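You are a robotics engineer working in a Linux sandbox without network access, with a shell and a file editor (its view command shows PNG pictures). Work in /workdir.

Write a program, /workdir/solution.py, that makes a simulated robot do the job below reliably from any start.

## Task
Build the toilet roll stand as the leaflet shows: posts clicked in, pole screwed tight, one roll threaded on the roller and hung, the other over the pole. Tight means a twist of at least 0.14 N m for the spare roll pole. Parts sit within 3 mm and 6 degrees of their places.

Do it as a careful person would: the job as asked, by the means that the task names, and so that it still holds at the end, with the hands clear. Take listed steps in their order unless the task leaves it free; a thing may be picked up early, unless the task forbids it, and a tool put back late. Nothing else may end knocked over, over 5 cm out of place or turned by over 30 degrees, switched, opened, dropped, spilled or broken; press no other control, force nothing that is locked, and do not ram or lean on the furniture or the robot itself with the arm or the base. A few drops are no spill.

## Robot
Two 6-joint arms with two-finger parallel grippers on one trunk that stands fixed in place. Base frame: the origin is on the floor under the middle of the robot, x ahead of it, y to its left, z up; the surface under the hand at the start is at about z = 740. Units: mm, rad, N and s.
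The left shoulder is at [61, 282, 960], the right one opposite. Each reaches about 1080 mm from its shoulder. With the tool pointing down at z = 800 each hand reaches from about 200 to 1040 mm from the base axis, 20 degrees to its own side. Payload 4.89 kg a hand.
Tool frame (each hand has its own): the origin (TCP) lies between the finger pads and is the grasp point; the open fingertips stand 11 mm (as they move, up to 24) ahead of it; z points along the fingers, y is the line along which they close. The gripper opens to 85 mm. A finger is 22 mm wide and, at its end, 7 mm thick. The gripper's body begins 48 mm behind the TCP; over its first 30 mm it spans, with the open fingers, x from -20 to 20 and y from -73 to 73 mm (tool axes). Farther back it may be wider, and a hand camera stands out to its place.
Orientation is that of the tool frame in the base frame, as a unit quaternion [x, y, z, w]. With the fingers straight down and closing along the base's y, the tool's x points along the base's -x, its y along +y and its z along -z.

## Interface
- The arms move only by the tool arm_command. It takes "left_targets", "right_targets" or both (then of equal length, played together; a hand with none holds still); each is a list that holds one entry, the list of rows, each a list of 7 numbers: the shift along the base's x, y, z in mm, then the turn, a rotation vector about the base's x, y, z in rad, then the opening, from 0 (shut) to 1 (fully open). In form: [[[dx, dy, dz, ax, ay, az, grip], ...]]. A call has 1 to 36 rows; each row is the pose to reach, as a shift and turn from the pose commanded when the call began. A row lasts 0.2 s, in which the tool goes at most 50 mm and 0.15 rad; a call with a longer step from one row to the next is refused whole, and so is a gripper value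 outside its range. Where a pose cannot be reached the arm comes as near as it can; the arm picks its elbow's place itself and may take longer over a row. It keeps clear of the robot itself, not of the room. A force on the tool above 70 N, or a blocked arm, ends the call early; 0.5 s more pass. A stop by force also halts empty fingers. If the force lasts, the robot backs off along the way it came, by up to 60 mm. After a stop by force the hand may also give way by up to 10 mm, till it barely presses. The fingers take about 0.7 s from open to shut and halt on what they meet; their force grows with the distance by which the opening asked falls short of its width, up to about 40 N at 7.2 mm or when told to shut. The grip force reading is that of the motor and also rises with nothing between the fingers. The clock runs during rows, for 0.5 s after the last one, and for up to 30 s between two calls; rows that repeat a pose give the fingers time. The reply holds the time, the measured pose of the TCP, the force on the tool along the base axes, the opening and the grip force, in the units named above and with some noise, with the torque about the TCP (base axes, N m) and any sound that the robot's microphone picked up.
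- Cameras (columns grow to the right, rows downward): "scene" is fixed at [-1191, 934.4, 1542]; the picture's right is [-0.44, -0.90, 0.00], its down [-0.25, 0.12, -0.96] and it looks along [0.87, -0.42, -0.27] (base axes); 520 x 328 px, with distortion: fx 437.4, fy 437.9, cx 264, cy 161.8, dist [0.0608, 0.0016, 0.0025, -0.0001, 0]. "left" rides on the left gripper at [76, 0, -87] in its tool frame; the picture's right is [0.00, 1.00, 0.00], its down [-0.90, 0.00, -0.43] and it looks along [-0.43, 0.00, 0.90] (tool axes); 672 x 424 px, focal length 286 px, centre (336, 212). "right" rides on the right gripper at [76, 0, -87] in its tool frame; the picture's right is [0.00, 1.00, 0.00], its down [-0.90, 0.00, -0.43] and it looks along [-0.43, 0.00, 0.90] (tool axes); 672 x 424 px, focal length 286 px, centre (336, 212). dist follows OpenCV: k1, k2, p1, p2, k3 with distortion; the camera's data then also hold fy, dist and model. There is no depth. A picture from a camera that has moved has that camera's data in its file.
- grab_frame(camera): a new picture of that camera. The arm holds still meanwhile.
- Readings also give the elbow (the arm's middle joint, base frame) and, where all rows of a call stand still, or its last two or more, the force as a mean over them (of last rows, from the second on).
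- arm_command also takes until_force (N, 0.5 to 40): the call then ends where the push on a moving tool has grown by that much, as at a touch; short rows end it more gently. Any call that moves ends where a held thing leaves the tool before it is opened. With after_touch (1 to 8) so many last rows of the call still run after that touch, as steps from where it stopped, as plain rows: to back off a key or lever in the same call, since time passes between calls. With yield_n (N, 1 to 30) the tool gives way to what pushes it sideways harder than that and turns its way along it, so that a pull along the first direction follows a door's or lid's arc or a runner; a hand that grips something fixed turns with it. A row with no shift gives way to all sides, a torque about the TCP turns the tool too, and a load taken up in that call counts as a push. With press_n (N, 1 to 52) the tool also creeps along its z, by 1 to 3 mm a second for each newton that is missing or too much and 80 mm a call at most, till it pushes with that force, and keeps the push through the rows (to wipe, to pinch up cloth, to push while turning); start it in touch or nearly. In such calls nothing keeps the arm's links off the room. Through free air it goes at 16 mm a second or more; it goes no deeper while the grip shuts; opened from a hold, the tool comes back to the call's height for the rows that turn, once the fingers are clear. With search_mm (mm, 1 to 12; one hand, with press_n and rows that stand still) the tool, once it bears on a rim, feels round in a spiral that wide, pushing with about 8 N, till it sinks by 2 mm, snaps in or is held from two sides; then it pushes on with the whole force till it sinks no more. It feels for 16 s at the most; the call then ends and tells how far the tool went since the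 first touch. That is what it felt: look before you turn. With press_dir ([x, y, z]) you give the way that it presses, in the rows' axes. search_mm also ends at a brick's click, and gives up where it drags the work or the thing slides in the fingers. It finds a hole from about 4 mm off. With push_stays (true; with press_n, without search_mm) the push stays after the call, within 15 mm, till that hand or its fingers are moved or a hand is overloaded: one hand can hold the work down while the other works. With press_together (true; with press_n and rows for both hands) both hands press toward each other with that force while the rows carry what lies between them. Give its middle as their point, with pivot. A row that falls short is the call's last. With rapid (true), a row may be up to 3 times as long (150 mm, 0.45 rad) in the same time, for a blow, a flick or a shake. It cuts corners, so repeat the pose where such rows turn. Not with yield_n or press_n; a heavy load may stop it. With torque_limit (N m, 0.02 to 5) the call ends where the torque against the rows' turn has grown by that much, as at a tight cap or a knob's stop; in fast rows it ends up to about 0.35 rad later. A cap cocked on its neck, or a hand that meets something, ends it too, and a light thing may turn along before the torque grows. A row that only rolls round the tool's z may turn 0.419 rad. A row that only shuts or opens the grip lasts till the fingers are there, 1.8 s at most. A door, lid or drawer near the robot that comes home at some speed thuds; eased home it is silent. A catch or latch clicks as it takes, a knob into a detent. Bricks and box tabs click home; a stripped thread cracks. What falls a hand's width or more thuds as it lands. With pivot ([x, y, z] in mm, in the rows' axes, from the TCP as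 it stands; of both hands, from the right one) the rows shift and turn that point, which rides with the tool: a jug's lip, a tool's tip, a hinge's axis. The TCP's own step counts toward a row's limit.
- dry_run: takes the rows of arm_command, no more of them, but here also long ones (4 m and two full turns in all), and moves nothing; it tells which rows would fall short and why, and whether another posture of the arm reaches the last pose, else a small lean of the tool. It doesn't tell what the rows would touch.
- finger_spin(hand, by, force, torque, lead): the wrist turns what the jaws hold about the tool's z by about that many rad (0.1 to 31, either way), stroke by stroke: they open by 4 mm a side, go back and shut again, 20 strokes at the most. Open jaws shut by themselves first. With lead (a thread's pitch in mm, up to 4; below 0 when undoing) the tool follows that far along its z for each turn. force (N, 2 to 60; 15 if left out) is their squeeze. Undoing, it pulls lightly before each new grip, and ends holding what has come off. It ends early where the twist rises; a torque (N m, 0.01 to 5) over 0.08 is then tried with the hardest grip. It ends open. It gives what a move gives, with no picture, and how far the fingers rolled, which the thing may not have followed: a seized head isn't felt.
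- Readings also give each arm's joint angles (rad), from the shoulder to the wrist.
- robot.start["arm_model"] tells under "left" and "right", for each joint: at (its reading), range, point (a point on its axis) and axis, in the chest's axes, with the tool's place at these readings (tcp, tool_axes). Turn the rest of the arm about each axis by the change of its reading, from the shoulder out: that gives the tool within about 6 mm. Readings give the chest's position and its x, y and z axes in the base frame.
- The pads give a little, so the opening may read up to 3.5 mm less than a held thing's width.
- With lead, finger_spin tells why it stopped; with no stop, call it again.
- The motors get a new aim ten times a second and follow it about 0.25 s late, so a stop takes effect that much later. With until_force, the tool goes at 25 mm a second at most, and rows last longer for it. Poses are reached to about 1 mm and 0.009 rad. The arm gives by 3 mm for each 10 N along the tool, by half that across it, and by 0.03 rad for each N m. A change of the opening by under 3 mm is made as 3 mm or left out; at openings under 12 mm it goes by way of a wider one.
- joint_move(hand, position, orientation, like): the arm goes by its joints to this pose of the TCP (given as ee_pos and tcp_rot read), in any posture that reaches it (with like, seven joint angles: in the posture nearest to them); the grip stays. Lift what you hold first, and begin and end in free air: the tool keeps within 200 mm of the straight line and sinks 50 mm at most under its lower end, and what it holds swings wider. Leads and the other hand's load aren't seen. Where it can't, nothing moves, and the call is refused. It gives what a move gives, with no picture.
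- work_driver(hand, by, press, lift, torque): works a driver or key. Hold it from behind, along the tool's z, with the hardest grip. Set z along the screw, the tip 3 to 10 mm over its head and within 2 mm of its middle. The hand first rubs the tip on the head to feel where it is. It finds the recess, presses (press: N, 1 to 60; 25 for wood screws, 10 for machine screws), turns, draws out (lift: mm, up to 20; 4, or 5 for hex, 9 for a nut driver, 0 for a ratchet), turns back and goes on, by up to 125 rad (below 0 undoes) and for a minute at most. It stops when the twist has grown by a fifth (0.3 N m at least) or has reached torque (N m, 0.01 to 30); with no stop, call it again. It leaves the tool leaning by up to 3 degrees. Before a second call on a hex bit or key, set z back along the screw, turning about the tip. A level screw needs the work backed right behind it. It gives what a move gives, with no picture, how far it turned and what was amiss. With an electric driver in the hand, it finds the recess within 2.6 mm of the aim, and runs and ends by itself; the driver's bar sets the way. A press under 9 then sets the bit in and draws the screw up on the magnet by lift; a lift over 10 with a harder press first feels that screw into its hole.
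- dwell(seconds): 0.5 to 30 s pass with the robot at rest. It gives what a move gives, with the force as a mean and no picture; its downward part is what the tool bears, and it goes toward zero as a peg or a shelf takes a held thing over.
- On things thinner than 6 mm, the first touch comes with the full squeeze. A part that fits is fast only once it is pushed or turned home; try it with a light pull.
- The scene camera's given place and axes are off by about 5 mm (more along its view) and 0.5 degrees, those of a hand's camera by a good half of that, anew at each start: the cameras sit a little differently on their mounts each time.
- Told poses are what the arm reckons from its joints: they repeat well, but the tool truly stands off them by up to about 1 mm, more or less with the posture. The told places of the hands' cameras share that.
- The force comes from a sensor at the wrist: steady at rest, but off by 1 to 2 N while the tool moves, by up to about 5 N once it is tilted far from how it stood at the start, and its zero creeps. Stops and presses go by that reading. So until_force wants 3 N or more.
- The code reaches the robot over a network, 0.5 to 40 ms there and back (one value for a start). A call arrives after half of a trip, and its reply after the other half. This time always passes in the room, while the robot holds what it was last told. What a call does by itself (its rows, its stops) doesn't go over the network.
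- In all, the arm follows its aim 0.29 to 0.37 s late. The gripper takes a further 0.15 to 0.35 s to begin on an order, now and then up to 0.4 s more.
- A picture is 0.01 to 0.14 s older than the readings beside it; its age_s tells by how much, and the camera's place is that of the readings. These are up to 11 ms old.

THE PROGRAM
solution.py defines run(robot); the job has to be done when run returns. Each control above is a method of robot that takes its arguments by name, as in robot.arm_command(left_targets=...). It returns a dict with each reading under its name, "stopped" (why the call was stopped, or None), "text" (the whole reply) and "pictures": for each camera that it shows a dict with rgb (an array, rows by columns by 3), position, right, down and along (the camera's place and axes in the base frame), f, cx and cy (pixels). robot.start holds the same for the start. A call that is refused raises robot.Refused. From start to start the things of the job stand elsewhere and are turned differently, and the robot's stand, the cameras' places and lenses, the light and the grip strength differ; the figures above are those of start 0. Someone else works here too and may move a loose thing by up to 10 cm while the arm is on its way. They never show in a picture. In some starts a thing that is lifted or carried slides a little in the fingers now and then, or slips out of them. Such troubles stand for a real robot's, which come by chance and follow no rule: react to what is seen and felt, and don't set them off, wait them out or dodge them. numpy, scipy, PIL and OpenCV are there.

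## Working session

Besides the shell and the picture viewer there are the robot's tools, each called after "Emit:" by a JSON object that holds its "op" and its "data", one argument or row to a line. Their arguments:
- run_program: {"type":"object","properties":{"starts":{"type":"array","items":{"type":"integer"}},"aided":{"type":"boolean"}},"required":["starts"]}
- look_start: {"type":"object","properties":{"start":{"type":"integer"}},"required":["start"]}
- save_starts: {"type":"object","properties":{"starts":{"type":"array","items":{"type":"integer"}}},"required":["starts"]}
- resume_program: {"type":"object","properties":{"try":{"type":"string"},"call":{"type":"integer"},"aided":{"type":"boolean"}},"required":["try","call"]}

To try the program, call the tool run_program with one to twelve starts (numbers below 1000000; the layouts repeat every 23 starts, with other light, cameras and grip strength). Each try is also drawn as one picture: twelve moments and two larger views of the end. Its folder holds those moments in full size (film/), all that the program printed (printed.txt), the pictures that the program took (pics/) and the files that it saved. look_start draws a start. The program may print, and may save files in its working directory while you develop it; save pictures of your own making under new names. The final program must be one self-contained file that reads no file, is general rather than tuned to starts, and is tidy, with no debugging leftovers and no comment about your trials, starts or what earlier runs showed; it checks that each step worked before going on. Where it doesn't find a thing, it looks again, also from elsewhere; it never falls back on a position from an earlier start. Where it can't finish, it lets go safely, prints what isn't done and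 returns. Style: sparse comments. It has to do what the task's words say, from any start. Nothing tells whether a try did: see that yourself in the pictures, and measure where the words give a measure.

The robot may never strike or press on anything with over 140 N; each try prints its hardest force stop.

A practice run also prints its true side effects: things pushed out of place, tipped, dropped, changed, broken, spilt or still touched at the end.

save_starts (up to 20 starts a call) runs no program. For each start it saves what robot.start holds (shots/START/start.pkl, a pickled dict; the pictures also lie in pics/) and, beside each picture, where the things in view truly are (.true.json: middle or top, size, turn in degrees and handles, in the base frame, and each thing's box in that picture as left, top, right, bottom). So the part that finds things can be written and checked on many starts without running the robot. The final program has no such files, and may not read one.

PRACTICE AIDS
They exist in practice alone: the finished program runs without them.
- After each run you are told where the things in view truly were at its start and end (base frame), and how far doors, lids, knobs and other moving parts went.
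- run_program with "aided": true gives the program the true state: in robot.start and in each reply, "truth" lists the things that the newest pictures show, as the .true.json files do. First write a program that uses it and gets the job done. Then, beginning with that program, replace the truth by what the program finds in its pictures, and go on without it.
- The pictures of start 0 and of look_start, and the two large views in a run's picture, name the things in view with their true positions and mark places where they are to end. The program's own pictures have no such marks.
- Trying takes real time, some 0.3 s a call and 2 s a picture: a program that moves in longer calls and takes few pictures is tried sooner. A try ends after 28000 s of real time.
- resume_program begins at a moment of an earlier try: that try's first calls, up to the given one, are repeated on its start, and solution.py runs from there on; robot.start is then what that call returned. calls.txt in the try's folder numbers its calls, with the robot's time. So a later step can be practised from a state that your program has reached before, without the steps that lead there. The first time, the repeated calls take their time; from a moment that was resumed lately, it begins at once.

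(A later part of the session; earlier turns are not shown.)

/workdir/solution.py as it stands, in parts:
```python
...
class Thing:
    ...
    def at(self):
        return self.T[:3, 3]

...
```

Emit:
{"op": "run_program", "data": {
  "starts": [319,324,325,326,327,328,329,330,331,332,333,334]
}}

```text
start 319: the program ran to its end; ended at 1322 s after 612 calls; force stops 0; side effects: none; picture: runs/056_start319/film.png
truly, at the start (base frame, mm): stand base middle [851.0, -26.0, 759.0], turned -163.0 degrees; post rosette middle [811.0, 148.0, 748.0], turned -14.0 degrees; post rosette middle [835.0, 280.0, 748.0], turned 89.0 degrees; stand roller middle [904.0, -276.0, 751.0], turned -89.0 degrees; fresh toilet roll middle [812.0, -259.0, 791.0], turned -99.0 degrees; fresh toilet roll middle [844.0, -503.0, 791.0], turned 46.0 degrees; cradle post middle [703.0, 266.0, 751.0], turned -129.0 degrees; cradle post middle [1072.0, 283.0, 751.0], turned -95.0 degrees; spare roll pole middle [930.0, 210.0, 837.0], turned -90.0 degrees
truly, at the end (base frame, mm): stand base middle [851.0, -25.0, 759.0], turned -163.0 degrees; post rosette middle [984.0, 14.0, 768.0], turned -80.0 degrees; post rosette middle [852.0, -24.0, 768.0], turned -116.0 degrees; stand roller middle [916.0, -5.0, 850.0], turned -163.0 degrees; fresh toilet roll middle [920.0, -4.0, 841.0], turned -73.0 degrees; fresh toilet roll middle [758.0, -54.0, 811.0], turned -117.0 degrees; cradle post middle [983.0, 15.0, 813.0], turned -163.0 degrees; cradle post middle [853.0, -25.0, 813.0], turned -162.0 degrees; spare roll pole middle [756.0, -54.0, 837.0], turned 154.0 degrees
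Trying again: the rosette slipped out of the fingers.
Trying again: the rosette slipped out of the fingers.
Trying again: the fingers missed the post.
Trying again: the right arm was stopped in row 4 (right hand): the held thing left the tool; the commanded pose is now the measured one.
Trying again: the roll slipped out of the fingers.
The stand is built.

start 324: the program ran to its end; ended at 1006 s after 454 calls; force stops 0; side effects: none; picture: runs/056_start324/film.png
truly, at the start (base frame, mm): stand base middle [790.0, -150.0, 759.0], turned -90.0 degrees; post rosette middle [940.0, -23.0, 748.0], turned -102.0 degrees; post rosette middle [1019.0, 44.0, 748.0], turned 82.0 degrees; stand roller middle [779.0, -580.0, 751.0], turned -132.0 degrees; fresh toilet roll middle [628.0, -132.0, 791.0], turned -40.0 degrees; fresh toilet roll middle [901.0, -421.0, 791.0], turned 113.0 degrees; cradle post middle [643.0, 125.0, 751.0], turned 133.0 degrees; cradle post middle [771.0, 156.0, 751.0], turned -10.0 degrees; spare roll pole middle [880.0, 110.0, 837.0], turned -90.0 degrees
truly, at the end (base frame, mm): stand base middle [790.0, -150.0, 759.0], turned -90.0 degrees; post rosette middle [791.0, -13.0, 768.0], turned 167.0 degrees; post rosette middle [791.0, -149.0, 768.0], turned 80.0 degrees; stand roller middle [790.0, -81.0, 850.0], turned -90.0 degrees; fresh toilet roll middle [791.0, -79.0, 841.0], turned 180.0 degrees; fresh toilet roll middle [789.0, -250.0, 811.0], turned 32.0 degrees; cradle post middle [790.0, -12.0, 813.0], turned 90.0 degrees; cradle post middle [790.0, -148.0, 813.0], turned -90.0 degrees; spare roll pole middle [789.0, -250.0, 837.0], turned -177.0 degrees
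The stand is built.

start 325: the program ran to its end; ended at 976 s after 436 calls; force stops 0; side effects: none; picture: runs/056_start325/film.png
truly, at the start (base frame, mm): stand base middle [806.0, 27.0, 759.0], turned 141.0 degrees; post rosette middle [831.0, 464.0, 748.0], turned -129.0 degrees; post rosette middle [980.0, 256.0, 748.0], turned 57.0 degrees; stand roller middle [707.0, -281.0, 756.0], turned -30.0 degrees; fresh toilet roll middle [865.0, -252.0, 791.0], turned -12.0 degrees; fresh toilet roll middle [957.0, -444.0, 791.0], turned 128.0 degrees; cradle post middle [791.0, 282.0, 751.0], turned -80.0 degrees; cradle post middle [626.0, 315.0, 751.0], turned 160.0 degrees; spare roll pole middle [880.0, 260.0, 837.0], turned -90.0 degrees
truly, at the end (base frame, mm): stand base middle [806.0, 27.0, 759.0], turned 140.0 degrees; post rosette middle [913.0, -61.0, 768.0], turned 176.0 degrees; post rosette middle [807.0, 27.0, 768.0], turned 18.0 degrees; stand roller middle [860.0, -16.0, 850.0], turned -40.0 degrees; fresh toilet roll middle [862.0, -16.0, 841.0], turned 50.0 degrees; fresh toilet roll middle [730.0, 92.0, 811.0], turned -91.0 degrees; cradle post middle [913.0, -60.0, 813.0], turned 140.0 degrees; cradle post middle [808.0, 26.0, 813.0], turned 140.0 degrees; spare roll pole middle [729.0, 91.0, 837.0], turned 128.0 degrees
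The stand is built.

start 326: the program ran to its end; ended at 1058 s after 476 calls; force stops 0; side effects: none; picture: runs/056_start326/film.png
truly, at the start (base frame, mm): stand base middle [790.0, 0.0, 759.0], turned -90.0 degrees; post rosette middle [646.0, 208.0, 748.0], turned 73.0 degrees; post rosette middle [751.0, 375.0, 748.0], turned -115.0 degrees; stand roller middle [645.0, -97.0, 751.0], turned 116.0 degrees; fresh toilet roll middle [795.0, -277.0, 791.0], turned -85.0 degrees; fresh toilet roll middle [954.0, -124.0, 791.0], turned 4.0 degrees; cradle post middle [756.0, 280.0, 751.0], turned -26.0 degrees; cradle post middle [947.0, 58.0, 751.0], turned 60.0 degrees; spare roll pole middle [880.0, 260.0, 837.0], turned -90.0 degrees
truly, at the end (base frame, mm): stand base middle [789.0, 0.0, 759.0], turned -90.0 degrees; post rosette middle [789.0, 137.0, 768.0], turned -16.0 degrees; post rosette middle [789.0, 2.0, 768.0], turned 154.0 degrees; stand roller middle [791.0, 70.0, 850.0], turned -90.0 degrees; fresh toilet roll middle [791.0, 70.0, 841.0], turned 180.0 degrees; fresh toilet roll middle [789.0, -100.0, 811.0], turned -49.0 degrees; cradle post middle [790.0, 138.0, 813.0], turned -90.0 degrees; cradle post middle [789.0, 2.0, 813.0], turned -90.0 degrees; spare roll pole middle [789.0, -100.0, 837.0], turned -178.0 degrees
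The stand is built.

start 327: the program ran to its end; ended at 988 s after 422 calls; force stops 0; side effects: none; picture: runs/056_start327/film.png
truly, at the start (base frame, mm): stand base middle [797.0, -8.0, 759.0], turned 164.0 degrees; post rosette middle [761.0, 303.0, 748.0], turned 178.0 degrees; post rosette middle [967.0, 235.0, 748.0], turned 91.0 degrees; stand roller middle [609.0, -266.0, 751.0], turned 98.0 degrees; fresh toilet roll middle [812.0, -248.0, 791.0], turned 81.0 degrees; fresh toilet roll middle [914.0, -404.0, 791.0], turned -33.0 degrees; cradle post middle [745.0, 190.0, 751.0], turned -90.0 degrees; cradle post middle [1054.0, 309.0, 751.0], turned 91.0 degrees; spare roll pole middle [880.0, 260.0, 837.0], turned -90.0 degrees
truly, at the end (base frame, mm): stand base middle [798.0, -8.0, 759.0], turned 164.0 degrees; post rosette middle [930.0, -46.0, 768.0], turned 101.0 degrees; post rosette middle [800.0, -9.0, 768.0], turned -91.0 degrees; stand roller middle [867.0, -27.0, 850.0], turned 164.0 degrees; fresh toilet roll middle [866.0, -26.0, 841.0], turned -107.0 degrees; fresh toilet roll middle [702.0, 20.0, 811.0], turned -169.0 degrees; cradle post middle [930.0, -47.0, 813.0], turned 164.0 degrees; cradle post middle [800.0, -8.0, 813.0], turned 163.0 degrees; spare roll pole middle [702.0, 21.0, 837.0], turned 122.0 degrees
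The stand is built.

start 328: the program ran to its end; ended at 1074 s after 474 calls; force stops 0; side effects: none; picture: runs/056_start328/film.png
truly, at the start (base frame, mm): stand base middle [928.0, -107.0, 759.0], turned -96.0 degrees; post rosette middle [725.0, 230.0, 748.0], turned -119.0 degrees; post rosette middle [951.0, 298.0, 748.0], turned -103.0 degrees; stand roller middle [602.0, -407.0, 751.0], turned -77.0 degrees; fresh toilet roll middle [721.0, -169.0, 791.0], turned -105.0 degrees; fresh toilet roll middle [848.0, -443.0, 791.0], turned -125.0 degrees; cradle post middle [740.0, 99.0, 751.0], turned -152.0 degrees; cradle post middle [772.0, -22.0, 751.0], turned -134.0 degrees; spare roll pole middle [880.0, 160.0, 837.0], turned -90.0 degrees
truly, at the end (base frame, mm): stand base middle [895.0, -106.0, 759.0], turned -96.0 degrees; post rosette middle [911.0, 32.0, 768.0], turned -171.0 degrees; post rosette middle [897.0, -103.0, 768.0], turned -154.0 degrees; stand roller middle [903.0, -37.0, 850.0], turned 84.0 degrees; fresh toilet roll middle [903.0, -36.0, 841.0], turned 174.0 degrees; fresh toilet roll middle [884.0, -205.0, 811.0], turned 68.0 degrees; cradle post middle [910.0, 32.0, 813.0], turned -96.0 degrees; cradle post middle [895.0, -104.0, 813.0], turned -97.0 degrees; spare roll pole middle [885.0, -205.0, 837.0], turned -154.0 degrees
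The stand is built.

start 329: the program ran to its end; ended at 1028 s after 457 calls; force stops 0; side effects: none; picture: runs/056_start329/film.png
truly, at the start (base frame, mm): stand base middle [788.0, -62.0, 759.0], turned 0.0 degrees; post rosette middle [615.0, 69.0, 748.0], turned 137.0 degrees; post rosette middle [782.0, 327.0, 748.0], turned 99.0 degrees; stand roller middle [681.0, -189.0, 751.0], turned 4.0 degrees; fresh toilet roll middle [754.0, -368.0, 791.0], turned 90.0 degrees; fresh toilet roll middle [889.0, -274.0, 791.0], turned -96.0 degrees; cradle post middle [705.0, 224.0, 751.0], turned -57.0 degrees; cradle post middle [1067.0, 284.0, 751.0], turned -92.0 degrees; spare roll pole middle [880.0, 160.0, 837.0], turned -90.0 degrees
truly, at the end (base frame, mm): stand base middle [760.0, -63.0, 759.0], turned -1.0 degrees; post rosette middle [758.0, -63.0, 768.0], turned 137.0 degrees; post rosette middle [622.0, -62.0, 768.0], turned 98.0 degrees; stand roller middle [691.0, -62.0, 850.0], turned 0.0 degrees; fresh toilet roll middle [691.0, -63.0, 841.0], turned 90.0 degrees; fresh toilet roll middle [861.0, -64.0, 811.0], turned -40.0 degrees; cradle post middle [758.0, -63.0, 813.0], turned -179.0 degrees; cradle post middle [622.0, -61.0, 813.0], turned 180.0 degrees
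The stand is built.

start 330: the program ran to its end; ended at 984 s after 454 calls; force stops 0; side effects: none; picture: runs/056_start330/film.png
truly, at the start (base frame, mm): stand base middle [754.0, -16.0, 759.0], turned -90.0 degrees; post rosette middle [903.0, -16.0, 748.0], turned 108.0 degrees; post rosette middle [713.0, 309.0, 748.0], turned 95.0 degrees; stand roller middle [810.0, -318.0, 751.0], turned 154.0 degrees; fresh toilet roll middle [955.0, -177.0, 791.0], turned 162.0 degrees; fresh toilet roll middle [838.0, -463.0, 791.0], turned 147.0 degrees; cradle post middle [723.0, 418.0, 751.0], turned -166.0 degrees; cradle post middle [958.0, 306.0, 751.0], turned -176.0 degrees; spare roll pole middle [880.0, 260.0, 837.0], turned -90.0 degrees
truly, at the end (base frame, mm): stand base middle [754.0, -16.0, 759.0], turned -90.0 degrees; post rosette middle [755.0, 122.0, 768.0], turned 18.0 degrees; post rosette middle [754.0, -15.0, 768.0], turned 4.0 degrees; stand roller middle [754.0, 53.0, 850.0], turned -90.0 degrees; fresh toilet roll middle [753.0, -116.0, 811.0], turned 87.0 degrees; fresh toilet roll middle [754.0, 54.0, 841.0], turned 0.0 degrees; cradle post middle [754.0, -14.0, 813.0], turned 89.0 degrees; cradle post middle [754.0, 122.0, 813.0], turned 90.0 degrees; spare roll pole middle [753.0, -116.0, 837.0], turned -178.0 degrees
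The stand is built.

start 331: the program ran to its end; ended at 1210 s after 555 calls; force stops 0; side effects: none; picture: runs/056_start331/film.png
truly, at the start (base frame, mm): stand base middle [783.0, -187.0, 759.0], turned -87.0 degrees; post rosette middle [968.0, 5.0, 748.0], turned -30.0 degrees; post rosette middle [655.0, 183.0, 748.0], turned 91.0 degrees; stand roller middle [741.0, -535.0, 751.0], turned 71.0 degrees; fresh toilet roll middle [945.0, -237.0, 791.0], turned -76.0 degrees; fresh toilet roll middle [876.0, -524.0, 791.0], turned 156.0 degrees; cradle post middle [854.0, 233.0, 751.0], turned -110.0 degrees; cradle post middle [631.0, -24.0, 751.0], turned 54.0 degrees; spare roll pole middle [880.0, 60.0, 837.0], turned -90.0 degrees
truly, at the end (base frame, mm): stand base middle [783.0, -187.0, 759.0], turned -87.0 degrees; post rosette middle [778.0, -49.0, 768.0], turned -116.0 degrees; post rosette middle [784.0, -186.0, 768.0], turned 19.0 degrees; stand roller middle [780.0, -116.0, 850.0], turned 93.0 degrees; fresh toilet roll middle [789.0, -287.0, 811.0], turned -140.0 degrees; fresh toilet roll middle [779.0, -119.0, 841.0], turned 2.0 degrees; cradle post middle [777.0, -50.0, 813.0], turned 93.0 degrees; cradle post middle [783.0, -185.0, 813.0], turned -84.0 degrees; spare roll pole middle [788.0, -287.0, 837.0], turned -170.0 degrees
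Trying again: the post slipped out of the fingers.
Trying again: the pole slipped out of the fingers.
Trying again: the pole slipped out of the fingers.
Trying again: the pole slipped out of the fingers.
The stand is built.

start 332: the program ran to its end; ended at 910 s after 418 calls; force stops 0; side effects: none; picture: runs/056_start332/film.png
truly, at the start (base frame, mm): stand base middle [740.0, -40.0, 759.0], turned 70.0 degrees; post rosette middle [759.0, 465.0, 748.0], turned 36.0 degrees; post rosette middle [713.0, 205.0, 748.0], turned -54.0 degrees; stand roller middle [957.0, -264.0, 751.0], turned -85.0 degrees; fresh toilet roll middle [718.0, -489.0, 791.0], turned 167.0 degrees; fresh toilet roll middle [881.0, -448.0, 791.0], turned 58.0 degrees; cradle post middle [956.0, -46.0, 751.0], turned -119.0 degrees; cradle post middle [634.0, 259.0, 751.0], turned 81.0 degrees; spare roll pole middle [880.0, 210.0, 837.0], turned -90.0 degrees
truly, at the end (base frame, mm): stand base middle [740.0, -40.0, 759.0], turned 70.0 degrees; post rosette middle [692.0, -170.0, 768.0], turned 107.0 degrees; post rosette middle [740.0, -42.0, 768.0], turned 15.0 degrees; stand roller middle [715.0, -106.0, 850.0], turned -110.0 degrees; fresh toilet roll middle [715.0, -105.0, 841.0], turned 160.0 degrees; fresh toilet roll middle [775.0, 53.0, 811.0], turned 160.0 degrees; cradle post middle [692.0, -170.0, 813.0], turned -110.0 degrees; cradle post middle [739.0, -42.0, 813.0], turned 69.0 degrees; spare roll pole middle [775.0, 53.0, 837.0], turned -18.0 degrees
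Trying again: the fingers missed the rosette.
The stand is built.

start 333: the program ran to its end; ended at 1023 s after 450 calls; force stops 0; side effects: none; picture: runs/056_start333/film.png
truly, at the start (base frame, mm): stand base middle [675.0, -94.0, 759.0], turned -98.0 degrees; post rosette middle [767.0, 219.0, 748.0], turned 180.0 degrees; post rosette middle [631.0, 155.0, 748.0], turned 51.0 degrees; stand roller middle [749.0, -625.0, 751.0], turned 69.0 degrees; fresh toilet roll middle [774.0, -394.0, 791.0], turned -70.0 degrees; fresh toilet roll middle [882.0, -207.0, 791.0], turned -67.0 degrees; cradle post middle [816.0, 11.0, 751.0], turned 84.0 degrees; cradle post middle [925.0, 52.0, 751.0], turned 18.0 degrees; spare roll pole middle [880.0, 110.0, 837.0], turned -90.0 degrees
truly, at the end (base frame, mm): stand base middle [675.0, -94.0, 759.0], turned -98.0 degrees; post rosette middle [675.0, -93.0, 768.0], turned 75.0 degrees; post rosette middle [693.0, 43.0, 768.0], turned -47.0 degrees; stand roller middle [685.0, -27.0, 850.0], turned 82.0 degrees; fresh toilet roll middle [685.0, -25.0, 841.0], turned -8.0 degrees; fresh toilet roll middle [661.0, -193.0, 811.0], turned -177.0 degrees; cradle post middle [694.0, 42.0, 813.0], turned -97.0 degrees; cradle post middle [675.0, -92.0, 813.0], turned -97.0 degrees; spare roll pole middle [662.0, -193.0, 837.0], turned 176.0 degrees
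Trying again: the roll slipped out of the fingers.
The stand is built.

start 334: the program ran to its end; ended at 956 s after 405 calls; force stops 0; side effects: none; picture: runs/056_start334/film.png
truly, at the start (base frame, mm): stand base middle [834.0, -138.0, 759.0], turned -8.0 degrees; post rosette middle [640.0, 239.0, 748.0], turned -50.0 degrees; post rosette middle [850.0, 143.0, 748.0], turned 180.0 degrees; stand roller middle [615.0, -328.0, 751.0], turned 123.0 degrees; fresh toilet roll middle [760.0, -330.0, 791.0], turned -114.0 degrees; fresh toilet roll middle [938.0, -374.0, 791.0], turned -147.0 degrees; cradle post middle [748.0, 298.0, 751.0], turned 173.0 degrees; cradle post middle [709.0, 38.0, 751.0], turned -48.0 degrees; spare roll pole middle [880.0, 260.0, 837.0], turned -90.0 degrees
truly, at the end (base frame, mm): stand base middle [796.0, -134.0, 759.0], turned -9.0 degrees; post rosette middle [660.0, -113.0, 768.0], turned -58.0 degrees; post rosette middle [795.0, -133.0, 768.0], turned 96.0 degrees; stand roller middle [727.0, -124.0, 850.0], turned 172.0 degrees; fresh toilet roll middle [728.0, -124.0, 841.0], turned -98.0 degrees; fresh toilet roll middle [896.0, -149.0, 811.0], turned -119.0 degrees; cradle post middle [660.0, -113.0, 813.0], turned 172.0 degrees; cradle post middle [794.0, -134.0, 813.0], turned 171.0 degrees; spare roll pole middle [895.0, -149.0, 837.0], turned -142.0 degrees
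The stand is built.
```

Emit:
{"op": "run_program", "data": {
  "starts": [335,336,337,338,339,340,341,342,343,344,345,346]
}}

```text
start 335: the program ran to its end; ended at 1011 s after 452 calls; force stops 0; side effects: none; picture: runs/057_start335/film.png
truly, at the start (base frame, mm): stand base middle [708.0, -56.0, 759.0], turned 92.0 degrees; post rosette middle [686.0, 362.0, 748.0], turned 134.0 degrees; post rosette middle [794.0, 213.0, 748.0], turned 4.0 degrees; stand roller middle [735.0, -386.0, 751.0], turned -71.0 degrees; fresh toilet roll middle [891.0, -268.0, 791.0], turned -119.0 degrees; fresh toilet roll middle [986.0, -541.0, 791.0], turned 172.0 degrees; cradle post middle [1044.0, 204.0, 751.0], turned -110.0 degrees; cradle post middle [840.0, -61.0, 751.0], turned 70.0 degrees; spare roll pole middle [880.0, 160.0, 837.0], turned -90.0 degrees
truly, at the end (base frame, mm): stand base middle [708.0, -57.0, 759.0], turned 92.0 degrees; post rosette middle [709.0, -59.0, 768.0], turned -134.0 degrees; post rosette middle [713.0, -194.0, 768.0], turned -99.0 degrees; stand roller middle [709.0, -126.0, 850.0], turned -88.0 degrees; fresh toilet roll middle [709.0, -126.0, 841.0], turned 2.0 degrees; fresh toilet roll middle [706.0, 43.0, 811.0], turned -90.0 degrees; cradle post middle [708.0, -59.0, 813.0], turned 92.0 degrees; cradle post middle [712.0, -195.0, 813.0], turned 91.0 degrees; spare roll pole middle [705.0, 43.0, 837.0], turned 6.0 degrees
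Trying again: the fingers missed the rosette.
The stand is built.

start 336: the program ran to its end; ended at 1086 s after 462 calls; force stops 0; side effects: none; picture: runs/057_start336/film.png
truly, at the start (base frame, mm): stand base middle [897.0, -114.0, 759.0], turned -90.0 degrees; post rosette middle [892.0, 404.0, 748.0], turned -89.0 degrees; post rosette middle [861.0, 273.0, 748.0], turned -119.0 degrees; stand roller middle [771.0, -217.0, 751.0], turned -107.0 degrees; fresh toilet roll middle [874.0, -378.0, 791.0], turned -79.0 degrees; fresh toilet roll middle [1128.0, -450.0, 791.0], turned 152.0 degrees; cradle post middle [761.0, 317.0, 751.0], turned -45.0 degrees; cradle post middle [819.0, 125.0, 751.0], turned 150.0 degrees; spare roll pole middle [980.0, 160.0, 837.0], turned -90.0 degrees
truly, at the end (base frame, mm): stand base middle [896.0, -114.0, 759.0], turned -90.0 degrees; post rosette middle [897.0, -112.0, 768.0], turned -150.0 degrees; post rosette middle [898.0, 24.0, 768.0], turned 165.0 degrees; stand roller middle [896.0, -45.0, 850.0], turned -91.0 degrees; fresh toilet roll middle [897.0, -44.0, 841.0], turned 179.0 degrees; fresh toilet roll middle [896.0, -215.0, 811.0], turned 156.0 degrees; cradle post middle [896.0, -112.0, 813.0], turned -91.0 degrees; cradle post middle [897.0, 24.0, 813.0], turned -91.0 degrees; spare roll pole middle [896.0, -214.0, 837.0], turned -134.0 degrees
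The stand is built.

start 337: the program ran to its end; ended at 922 s after 421 calls; force stops 0; side effects: none; picture: runs/057_start337/film.png
truly, at the start (base frame, mm): stand base middle [774.0, -27.0, 759.0], turned 1.0 degrees; post rosette middle [1003.0, 235.0, 748.0], turned -131.0 degrees; post rosette middle [794.0, 255.0, 748.0], turned -121.0 degrees; stand roller middle [696.0, -229.0, 751.0], turned 88.0 degrees; fresh toilet roll middle [886.0, -206.0, 791.0], turned -70.0 degrees; fresh toilet roll middle [1019.0, -368.0, 791.0], turned 75.0 degrees; cradle post middle [680.0, 300.0, 751.0], turned 1.0 degrees; cradle post middle [655.0, 119.0, 751.0], turned -11.0 degrees; spare roll pole middle [880.0, 160.0, 837.0], turned -90.0 degrees
truly, at the end (base frame, mm): stand base middle [740.0, -27.0, 759.0], turned 2.0 degrees; post rosette middle [601.0, -30.0, 768.0], turned 64.0 degrees; post rosette middle [738.0, -27.0, 768.0], turned -119.0 degrees; stand roller middle [669.0, -30.0, 850.0], turned 2.0 degrees; fresh toilet roll middle [670.0, -31.0, 841.0], turned 92.0 degrees; fresh toilet roll middle [840.0, -24.0, 811.0], turned 80.0 degrees; cradle post middle [738.0, -27.0, 813.0], turned -178.0 degrees; cradle post middle [602.0, -31.0, 813.0], turned -178.0 degrees; spare roll pole middle [840.0, -24.0, 837.0], turned -86.0 degrees
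The stand is built.

start 338: the program ran to its end; ended at 997 s after 438 calls; force stops 0; side effects: none; picture: runs/057_start338/film.png
truly, at the start (base frame, mm): stand base middle [836.0, -116.0, 759.0], turned -100.0 degrees; post rosette middle [642.0, 147.0, 748.0], turned 77.0 degrees; post rosette middle [646.0, 32.0, 748.0], turned 18.0 degrees; stand roller middle [655.0, -185.0, 751.0], turned 65.0 degrees; fresh toilet roll middle [936.0, -404.0, 791.0], turned 94.0 degrees; fresh toilet roll middle [886.0, -549.0, 791.0], turned -84.0 degrees; cradle post middle [767.0, 354.0, 751.0], turned -173.0 degrees; cradle post middle [753.0, 245.0, 751.0], turned 85.0 degrees; spare roll pole middle [880.0, 160.0, 837.0], turned -90.0 degrees
truly, at the end (base frame, mm): stand base middle [835.0, -116.0, 759.0], turned -100.0 degrees; post rosette middle [858.0, 20.0, 768.0], turned 7.0 degrees; post rosette middle [835.0, -114.0, 768.0], turned -83.0 degrees; stand roller middle [847.0, -48.0, 850.0], turned -100.0 degrees; fresh toilet roll middle [817.0, -214.0, 811.0], turned 84.0 degrees; fresh toilet roll middle [848.0, -46.0, 841.0], turned 170.0 degrees; cradle post middle [835.0, -114.0, 813.0], turned -100.0 degrees; cradle post middle [859.0, 20.0, 813.0], turned -100.0 degrees; spare roll pole middle [818.0, -214.0, 837.0], turned -143.0 degrees
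The stand is built.

start 339: the program ran to its end; ended at 967 s after 446 calls; force stops 0; side effects: none; picture: runs/057_start339/film.png
truly, at the start (base frame, mm): stand base middle [843.0, 29.0, 759.0], turned 12.0 degrees; post rosette middle [793.0, 336.0, 748.0], turned -125.0 degrees; post rosette middle [685.0, 359.0, 748.0], turned -74.0 degrees; stand roller middle [817.0, -206.0, 751.0], turned 84.0 degrees; fresh toilet roll middle [849.0, -411.0, 791.0], turned 23.0 degrees; fresh toilet roll middle [959.0, -187.0, 791.0], turned -14.0 degrees; cradle post middle [721.0, 189.0, 751.0], turned 75.0 degrees; cradle post middle [610.0, 147.0, 751.0], turned 108.0 degrees; spare roll pole middle [880.0, 260.0, 837.0], turned -90.0 degrees
truly, at the end (base frame, mm): stand base middle [745.0, 11.0, 759.0], turned 12.0 degrees; post rosette middle [610.0, -18.0, 768.0], turned -113.0 degrees; post rosette middle [742.0, 9.0, 768.0], turned -52.0 degrees; stand roller middle [675.0, -5.0, 850.0], turned -168.0 degrees; fresh toilet roll middle [677.0, -5.0, 841.0], turned 102.0 degrees; fresh toilet roll middle [843.0, 30.0, 811.0], turned 10.0 degrees; cradle post middle [743.0, 10.0, 813.0], turned -168.0 degrees; cradle post middle [610.0, -18.0, 813.0], turned -168.0 degrees; spare roll pole middle [843.0, 31.0, 837.0], turned -75.0 degrees
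Trying again: the fingers missed the rosette.
The stand is built.

start 340: the program ran to its end; ended at 1031 s after 450 calls; force stops 0; side effects: none; picture: runs/057_start340/film.png
truly, at the start (base frame, mm): stand base middle [903.0, -124.0, 759.0], turned -96.0 degrees; post rosette middle [719.0, -136.0, 748.0], turned 177.0 degrees; post rosette middle [748.0, 156.0, 748.0], turned 106.0 degrees; stand roller middle [774.0, -417.0, 752.0], turned 100.0 degrees; fresh toilet roll middle [649.0, -263.0, 791.0], turned -110.0 degrees; fresh toilet roll middle [919.0, -450.0, 791.0], turned 30.0 degrees; cradle post middle [971.0, 251.0, 751.0], turned -112.0 degrees; cradle post middle [710.0, -22.0, 751.0], turned -109.0 degrees; spare roll pole middle [880.0, 160.0, 837.0], turned -90.0 degrees
truly, at the end (base frame, mm): stand base middle [903.0, -124.0, 759.0], turned -96.0 degrees; post rosette middle [917.0, 13.0, 768.0], turned -114.0 degrees; post rosette middle [903.0, -123.0, 768.0], turned 9.0 degrees; stand roller middle [910.0, -55.0, 850.0], turned -96.0 degrees; fresh toilet roll middle [911.0, -54.0, 841.0], turned -7.0 degrees; fresh toilet roll middle [891.0, -224.0, 811.0], turned 100.0 degrees; cradle post middle [903.0, -122.0, 813.0], turned -96.0 degrees; cradle post middle [917.0, 13.0, 813.0], turned -96.0 degrees; spare roll pole middle [892.0, -224.0, 837.0], turned -154.0 degrees
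The stand is built.

start 341: the program ran to its end; ended at 1062 s after 457 calls; force stops 0; side effects: none; picture: runs/057_start341/film.png
truly, at the start (base frame, mm): stand base middle [820.0, -167.0, 759.0], turned 170.0 degrees; post rosette middle [778.0, -3.0, 748.0], turned 7.0 degrees; post rosette middle [633.0, 211.0, 748.0], turned 41.0 degrees; stand roller middle [809.0, -564.0, 751.0], turned -34.0 degrees; fresh toilet roll middle [857.0, -352.0, 791.0], turned 101.0 degrees; fresh toilet roll middle [1015.0, -677.0, 791.0], turned 2.0 degrees; cradle post middle [780.0, 278.0, 751.0], turned -57.0 degrees; cradle post middle [1017.0, -19.0, 751.0], turned 14.0 degrees; spare roll pole middle [880.0, 60.0, 837.0], turned -90.0 degrees
truly, at the end (base frame, mm): stand base middle [820.0, -167.0, 759.0], turned 170.0 degrees; post rosette middle [823.0, -167.0, 768.0], turned -41.0 degrees; stand roller middle [888.0, -179.0, 850.0], turned -10.0 degrees; fresh toilet roll middle [888.0, -179.0, 841.0], turned -99.0 degrees; fresh toilet roll middle [723.0, -150.0, 811.0], turned -96.0 degrees; cradle post middle [956.0, -190.0, 813.0], turned 169.0 degrees; cradle post middle [822.0, -167.0, 813.0], turned 170.0 degrees; spare roll pole middle [721.0, -149.0, 837.0], turned 157.0 degrees
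The stand is built.

start 342: the program ran to its end; ended at 1149 s after 500 calls; force stops 0; side effects: none; picture: runs/057_start342/film.png
truly, at the start (base frame, mm): stand base middle [851.0, -26.0, 759.0], turned -163.0 degrees; post rosette middle [811.0, 148.0, 748.0], turned -14.0 degrees; post rosette middle [835.0, 280.0, 748.0], turned 89.0 degrees; stand roller middle [904.0, -276.0, 751.0], turned -89.0 degrees; fresh toilet roll middle [812.0, -259.0, 791.0], turned -99.0 degrees; fresh toilet roll middle [844.0, -503.0, 791.0], turned 46.0 degrees; cradle post middle [703.0, 266.0, 751.0], turned -129.0 degrees; cradle post middle [1072.0, 283.0, 751.0], turned -95.0 degrees; spare roll pole middle [930.0, 210.0, 837.0], turned -90.0 degrees
truly, at the end (base frame, mm): stand base middle [851.0, -25.0, 759.0], turned -163.0 degrees; post rosette middle [854.0, -24.0, 768.0], turned -103.0 degrees; post rosette middle [984.0, 15.0, 768.0], turned 91.0 degrees; stand roller middle [918.0, -4.0, 850.0], turned -163.0 degrees; fresh toilet roll middle [919.0, -4.0, 841.0], turned -72.0 degrees; fresh toilet roll middle [757.0, -54.0, 811.0], turned -162.0 degrees; cradle post middle [983.0, 15.0, 813.0], turned 17.0 degrees; cradle post middle [853.0, -25.0, 813.0], turned -164.0 degrees; spare roll pole middle [756.0, -54.0, 837.0], turned 155.0 degrees
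Trying again: the post slipped out of the fingers.
Trying again: the roll slipped out of the fingers.
The stand is built.

start 343: the program ran to its end; ended at 1263 s after 559 calls; force stops 0; side effects: none; picture: runs/057_start343/film.png
truly, at the start (base frame, mm): stand base middle [860.0, -142.0, 759.0], turned 71.0 degrees; post rosette middle [643.0, -81.0, 748.0], turned 102.0 degrees; post rosette middle [638.0, 75.0, 748.0], turned -126.0 degrees; stand roller middle [629.0, -318.0, 752.0], turned -134.0 degrees; fresh toilet roll middle [868.0, -402.0, 791.0], turned -88.0 degrees; fresh toilet roll middle [803.0, -662.0, 791.0], turned 165.0 degrees; cradle post middle [982.0, 93.0, 751.0], turned -13.0 degrees; cradle post middle [769.0, 192.0, 751.0], turned 103.0 degrees; spare roll pole middle [880.0, 110.0, 837.0], turned -90.0 degrees
truly, at the end (base frame, mm): stand base middle [815.0, -127.0, 759.0], turned 70.0 degrees; post rosette middle [815.0, -129.0, 768.0], turned 173.0 degrees; post rosette middle [770.0, -258.0, 768.0], turned -59.0 degrees; stand roller middle [792.0, -194.0, 850.0], turned -110.0 degrees; fresh toilet roll middle [850.0, -33.0, 811.0], turned -30.0 degrees; fresh toilet roll middle [794.0, -193.0, 841.0], turned 160.0 degrees; cradle post middle [769.0, -257.0, 813.0], turned -107.0 degrees; cradle post middle [815.0, -129.0, 813.0], turned 70.0 degrees; spare roll pole middle [849.0, -33.0, 837.0], turned -167.0 degrees
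Trying again: the post slipped out of the fingers.
Trying again: the fingers missed the roll.
The stand is built.

start 344: the program ran to its end; ended at 1063 s after 477 calls; force stops 0; side effects: none; picture: runs/057_start344/film.png
truly, at the start (base frame, mm): stand base middle [764.0, 46.0, 759.0], turned -92.0 degrees; post rosette middle [608.0, 301.0, 748.0], turned -111.0 degrees; post rosette middle [733.0, 402.0, 748.0], turned 175.0 degrees; stand roller middle [656.0, -280.0, 759.0], turned -90.0 degrees; fresh toilet roll middle [930.0, -419.0, 791.0], turned 0.0 degrees; fresh toilet roll middle [925.0, -218.0, 791.0], turned 76.0 degrees; cradle post middle [725.0, 275.0, 751.0], turned -9.0 degrees; cradle post middle [913.0, 112.0, 751.0], turned 47.0 degrees; spare roll pole middle [880.0, 260.0, 837.0], turned -90.0 degrees
truly, at the end (base frame, mm): stand base middle [764.0, 46.0, 759.0], turned -92.0 degrees; post rosette middle [770.0, 184.0, 768.0], turned 161.0 degrees; post rosette middle [764.0, 49.0, 768.0], turned 83.0 degrees; stand roller middle [767.0, 114.0, 850.0], turned -92.0 degrees; fresh toilet roll middle [760.0, -53.0, 811.0], turned 14.0 degrees; fresh toilet roll middle [768.0, 116.0, 841.0], turned -2.0 degrees; cradle post middle [769.0, 184.0, 813.0], turned -92.0 degrees; cradle post middle [764.0, 48.0, 813.0], turned -91.0 degrees; spare roll pole middle [760.0, -54.0, 837.0], turned -179.0 degrees
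The stand is built.

start 345: the program ran to its end; ended at 1060 s after 483 calls; force stops 0; side effects: none; picture: runs/057_start345/film.png
truly, at the start (base frame, mm): stand base middle [823.0, 8.0, 759.0], turned -177.0 degrees; post rosette middle [647.0, 145.0, 748.0], turned 154.0 degrees; post rosette middle [774.0, 226.0, 748.0], turned -152.0 degrees; stand roller middle [709.0, -207.0, 751.0], turned -62.0 degrees; fresh toilet roll middle [898.0, -418.0, 791.0], turned 166.0 degrees; fresh toilet roll middle [904.0, -606.0, 791.0], turned -78.0 degrees; cradle post middle [965.0, 223.0, 751.0], turned -100.0 degrees; cradle post middle [978.0, 366.0, 751.0], turned -133.0 degrees; spare roll pole middle [880.0, 160.0, 837.0], turned -90.0 degrees
truly, at the end (base frame, mm): stand base middle [823.0, 8.0, 759.0], turned -177.0 degrees; post rosette middle [961.0, 14.0, 768.0], turned 97.0 degrees; post rosette middle [826.0, 7.0, 768.0], turned 45.0 degrees; stand roller middle [891.0, 10.0, 850.0], turned 3.0 degrees; fresh toilet roll middle [893.0, 9.0, 841.0], turned 93.0 degrees; fresh toilet roll middle [723.0, 3.0, 811.0], turned 117.0 degrees; cradle post middle [825.0, 8.0, 813.0], turned -178.0 degrees; cradle post middle [961.0, 14.0, 813.0], turned -178.0 degrees; spare roll pole middle [723.0, 3.0, 837.0], turned 103.0 degrees
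Trying again: the post slipped out of the fingers.
The stand is built.

start 346: the program ran to its end; ended at 1150 s after 545 calls; force stops 0; side effects: none; picture: runs/057_start346/film.png
truly, at the start (base frame, mm): stand base middle [787.0, -6.0, 759.0], turned -88.0 degrees; post rosette middle [999.0, 240.0, 748.0], turned -139.0 degrees; post rosette middle [940.0, 76.0, 748.0], turned -96.0 degrees; stand roller middle [658.0, -130.0, 751.0], turned 83.0 degrees; fresh toilet roll middle [793.0, -278.0, 791.0], turned 114.0 degrees; fresh toilet roll middle [949.0, -448.0, 791.0], turned 158.0 degrees; cradle post middle [752.0, 240.0, 751.0], turned 27.0 degrees; cradle post middle [625.0, 193.0, 751.0], turned -134.0 degrees; spare roll pole middle [880.0, 260.0, 837.0], turned -90.0 degrees
truly, at the end (base frame, mm): stand base middle [787.0, -6.0, 759.0], turned -88.0 degrees; post rosette middle [781.0, 131.0, 768.0], turned 172.0 degrees; post rosette middle [786.0, -5.0, 768.0], turned 151.0 degrees; stand roller middle [784.0, 62.0, 850.0], turned -88.0 degrees; fresh toilet roll middle [783.0, 63.0, 841.0], turned 2.0 degrees; fresh toilet roll middle [790.0, -106.0, 811.0], turned 39.0 degrees; cradle post middle [782.0, 132.0, 813.0], turned 90.0 degrees; cradle post middle [787.0, -4.0, 813.0], turned 92.0 degrees; spare roll pole middle [790.0, -106.0, 837.0], turned -175.0 degrees
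Trying again: the rosette slipped out of the fingers.
Trying again: the rosette slipped out of the fingers.
Trying again: the post slipped out of the fingers.
Trying again: the roll slipped out of the fingers.
Trying again: the roll slipped out of the fingers.
The stand is built.
```

```bash
cd /workdir; cat runs/056_start324/printed.txt; md5sum solution.py
```

```text
The stand is built.
2f82736621458af95f4af201c43c37b1  solution.py
```

```bash
cd /workdir && cat > /tmp/m.py <<'E'
import numpy as np
# start | base x y yaw | rosettes | roller x y yaw | hung | spare | posts x y yaw | pole
D='''319|851 -25 -163|984 14 852 -24|916 -5 -163|920 -4|758 -54|983 15 -163 853 -25 -162|756 -54
324|790 -150 -90|791 -13 791 -149|790 -81 -90|791 -79|789 -250|790 -12 90 790 -148 -90|789 -250
325|806 27 140|913 -61 807 27|860 -16 -40|862 -16|730 92|913 -60 140 808 26 140|729 91
326|789 0 -90|789 137 789 2|791 70 -90|791 70|789 -100|790 138 -90 789 2 -90|789 -100
327|798 -8 164|930 -46 800 -9|867 -27 164|866 -26|702 20|930 -47 164 800 -8 163|702 21
328|895 -106 -96|911 32 897 -103|903 -37 84|903 -36|884 -205|910 32 -96 895 -104 -97|885 -205
329|760 -63 -1|758 -63 622 -62|691 -62 0|691 -63|861 -64|758 -63 -179 622 -61 180|
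330|754 -16 -90|755 122 754 -15|754 53 -90|754 54|753 -116|754 -14 89 754 122 90|753 -116
331|783 -187 -87|778 -49 784 -186|780 -116 93|779 -119|789 -287|777 -50 93 783 -185 -84|788 -287
332|740 -40 70|692 -170 740 -42|715 -106 -110|715 -105|775 53|692 -170 -110 739 -42 69|775 53
333|675 -94 -98|675 -93 693 43|685 -27 82|685 -25|661 -193|694 42 -97 675 -92 -97|662 -193
334|796 -134 -9|660 -113 795 -133|727 -124 172|728 -124|896 -149|660 -113 172 794 -134 171|895 -149
335|708 -57 92|709 -59 713 -194|709 -126 -88|709 -126|706 43|708 -59 92 712 -195 91|705 43
336|896 -114 -90|897 -112 898 24|896 -45 -91|897 -44|896 -215|896 -112 -91 897 24 -91|896 -214
337|740 -27 2|601 -30 738 -27|669 -30 2|670 -31|840 -24|738 -27 -178 602 -31 -178|840 -24
338|835 -116 -100|858 20 835 -114|847 -48 -100|848 -46|817 -214|835 -114 -100 859 20 -100|818 -214
339|745 11 12|610 -18 742 9|675 -5 -168|677 -5|843 30|743 10 -168 610 -18 -168|843 31
340|903 -124 -96|917 13 903 -123|910 -55 -96|911 -54|891 -224|903 -122 -96 917 13 -96|892 -224
341|820 -167 170|823 -167|888 -179 -10|888 -179|723 -150|956 -190 169 822 -167 170|721 -149
342|851 -25 -163|854 -24 984 15|918 -4 -163|919 -4|757 -54|983 15 17 853 -25 -164|756 -54
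343|815 -127 70|815 -129 770 -258|792 -194 -110|794 -193|850 -33|769 -257 -107 815 -129 70|849 -33
344|764 46 -92|770 184 764 49|767 114 -92|768 116|760 -53|769 184 -92 764 48 -91|760 -54
345|823 8 -177|961 14 826 7|891 10 3|893 9|723 3|825 8 -178 961 14 -178|723 3
346|787 -6 -88|781 131 786 -5|784 62 -88|783 63|790 -106|782 132 90 787 -4 92|790 -106'''
W={}
for l in D.split('\n'):
    k,b,ro,rl,h,s,po,pl=[np.array(x.split(),float) for x in l.split('|')]
    u=np.array([np.cos(np.radians(b[2])),np.sin(np.radians(b[2]))]); at=lambda x:b[:2]+x*u
    d=lambda p,*xs:min(np.linalg.norm(p[:2]-at(x)) for x in xs); a=lambda y:abs((y-b[2]+90)%180-90)
    e=dict(rosette=max(d(p,-138,-2) for p in ro.reshape(-1,2)),roller=d(rl,-70),hung=d(h,-70),spare=d(s,100),post=max(d(p,-138,-2) for p in po.reshape(-1,3)),pole=d(pl,100) if len(pl) else 0,deg=max(a(rl[2]),*[a(p[2]) for p in po.reshape(-1,3)]))
    for n,v in e.items(): W.setdefault(n,[]).append((round(float(v),1),int(k[0])))
for n,v in W.items(): print(n,sorted(v)[-3:])
E
python3 /tmp/m.py; cat runs/05[67]_start*/printed.txt | sort | uniq -c; echo tries with slips: $(grep -lE "slipped|left the tool" runs/05[67]_start*/printed.txt | wc -l) misses: $(grep -l "missed" runs/05[67]_start*/printed.txt | wc -l); cmp solution.py runs/057_start346/solution.py && echo same; python - <<'E'
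import cv2,numpy as np
ims=[cv2.imread(f'/workdir/runs/{r}/film.png')[600:] for r in ('056_start329','057_start341')]
cv2.imwrite('/workdir/v/a.png',np.vstack(ims))
E
```

```text
rosette [(2.1, 337), (2.2, 331), (2.6, 343)]
roller [(2.1, 339), (2.3, 333), (2.5, 345)]
hung [(2.7, 345), (2.9, 343), (3.1, 325)]
spare [(1.6, 342), (1.8, 339), (2.6, 319)]
post [(1.2, 345), (1.5, 331), (2.1, 325)]
pole [(1.0, 330), (1.3, 332), (1.4, 327)]
deg [(2.0, 346), (3.0, 331), (3.0, 343)]
     24 The stand is built.
      1 Trying again: the fingers missed the post.
      1 Trying again: the fingers missed the roll.
      3 Trying again: the fingers missed the rosette.
      3 Trying again: the pole slipped out of the fingers.
      5 Trying again: the post slipped out of the fingers.
      1 Trying again: the right arm was stopped in row 4 (right hand): the held thing left the tool; the commanded pose is now the measured one.
      5 Trying again: the roll slipped out of the fingers.
      4 Trying again: the rosette slipped out of the fingers.
tries with slips: 7 misses: 5
same
```

View /workdir/v/a.png

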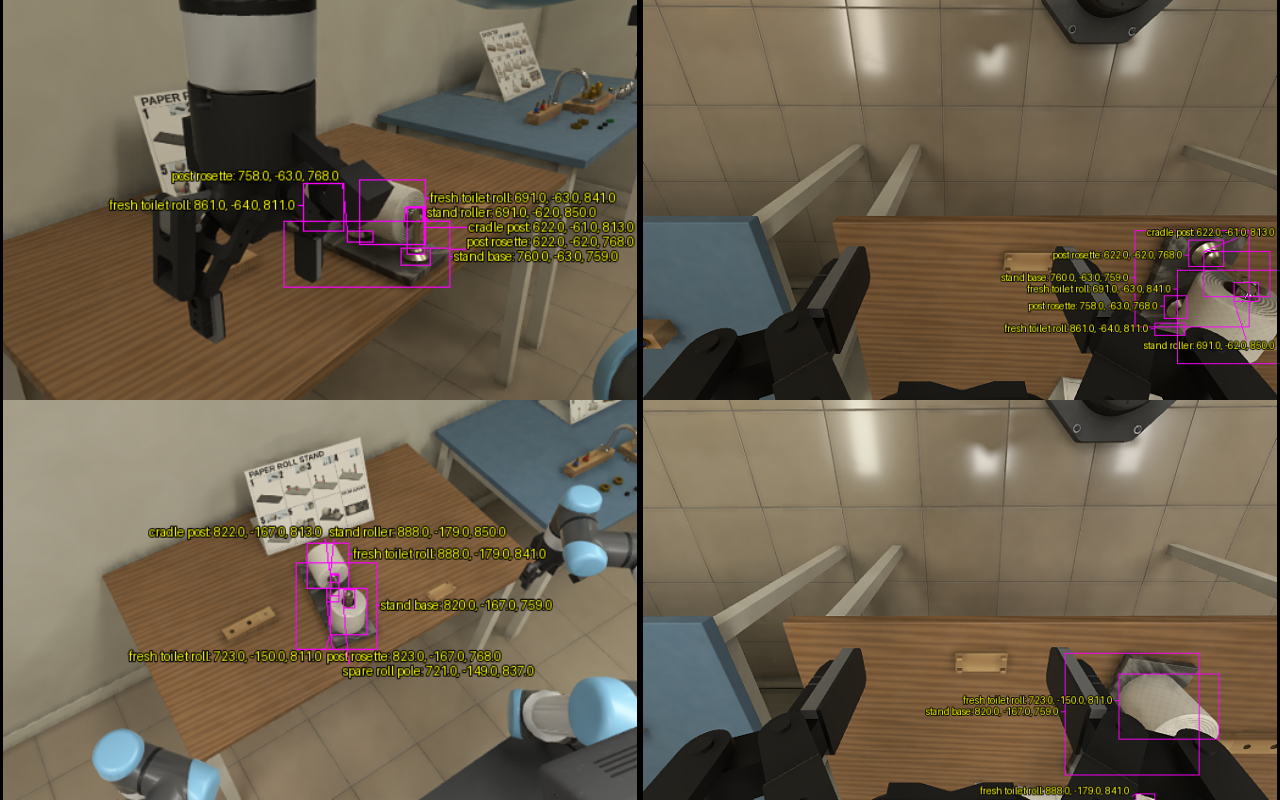

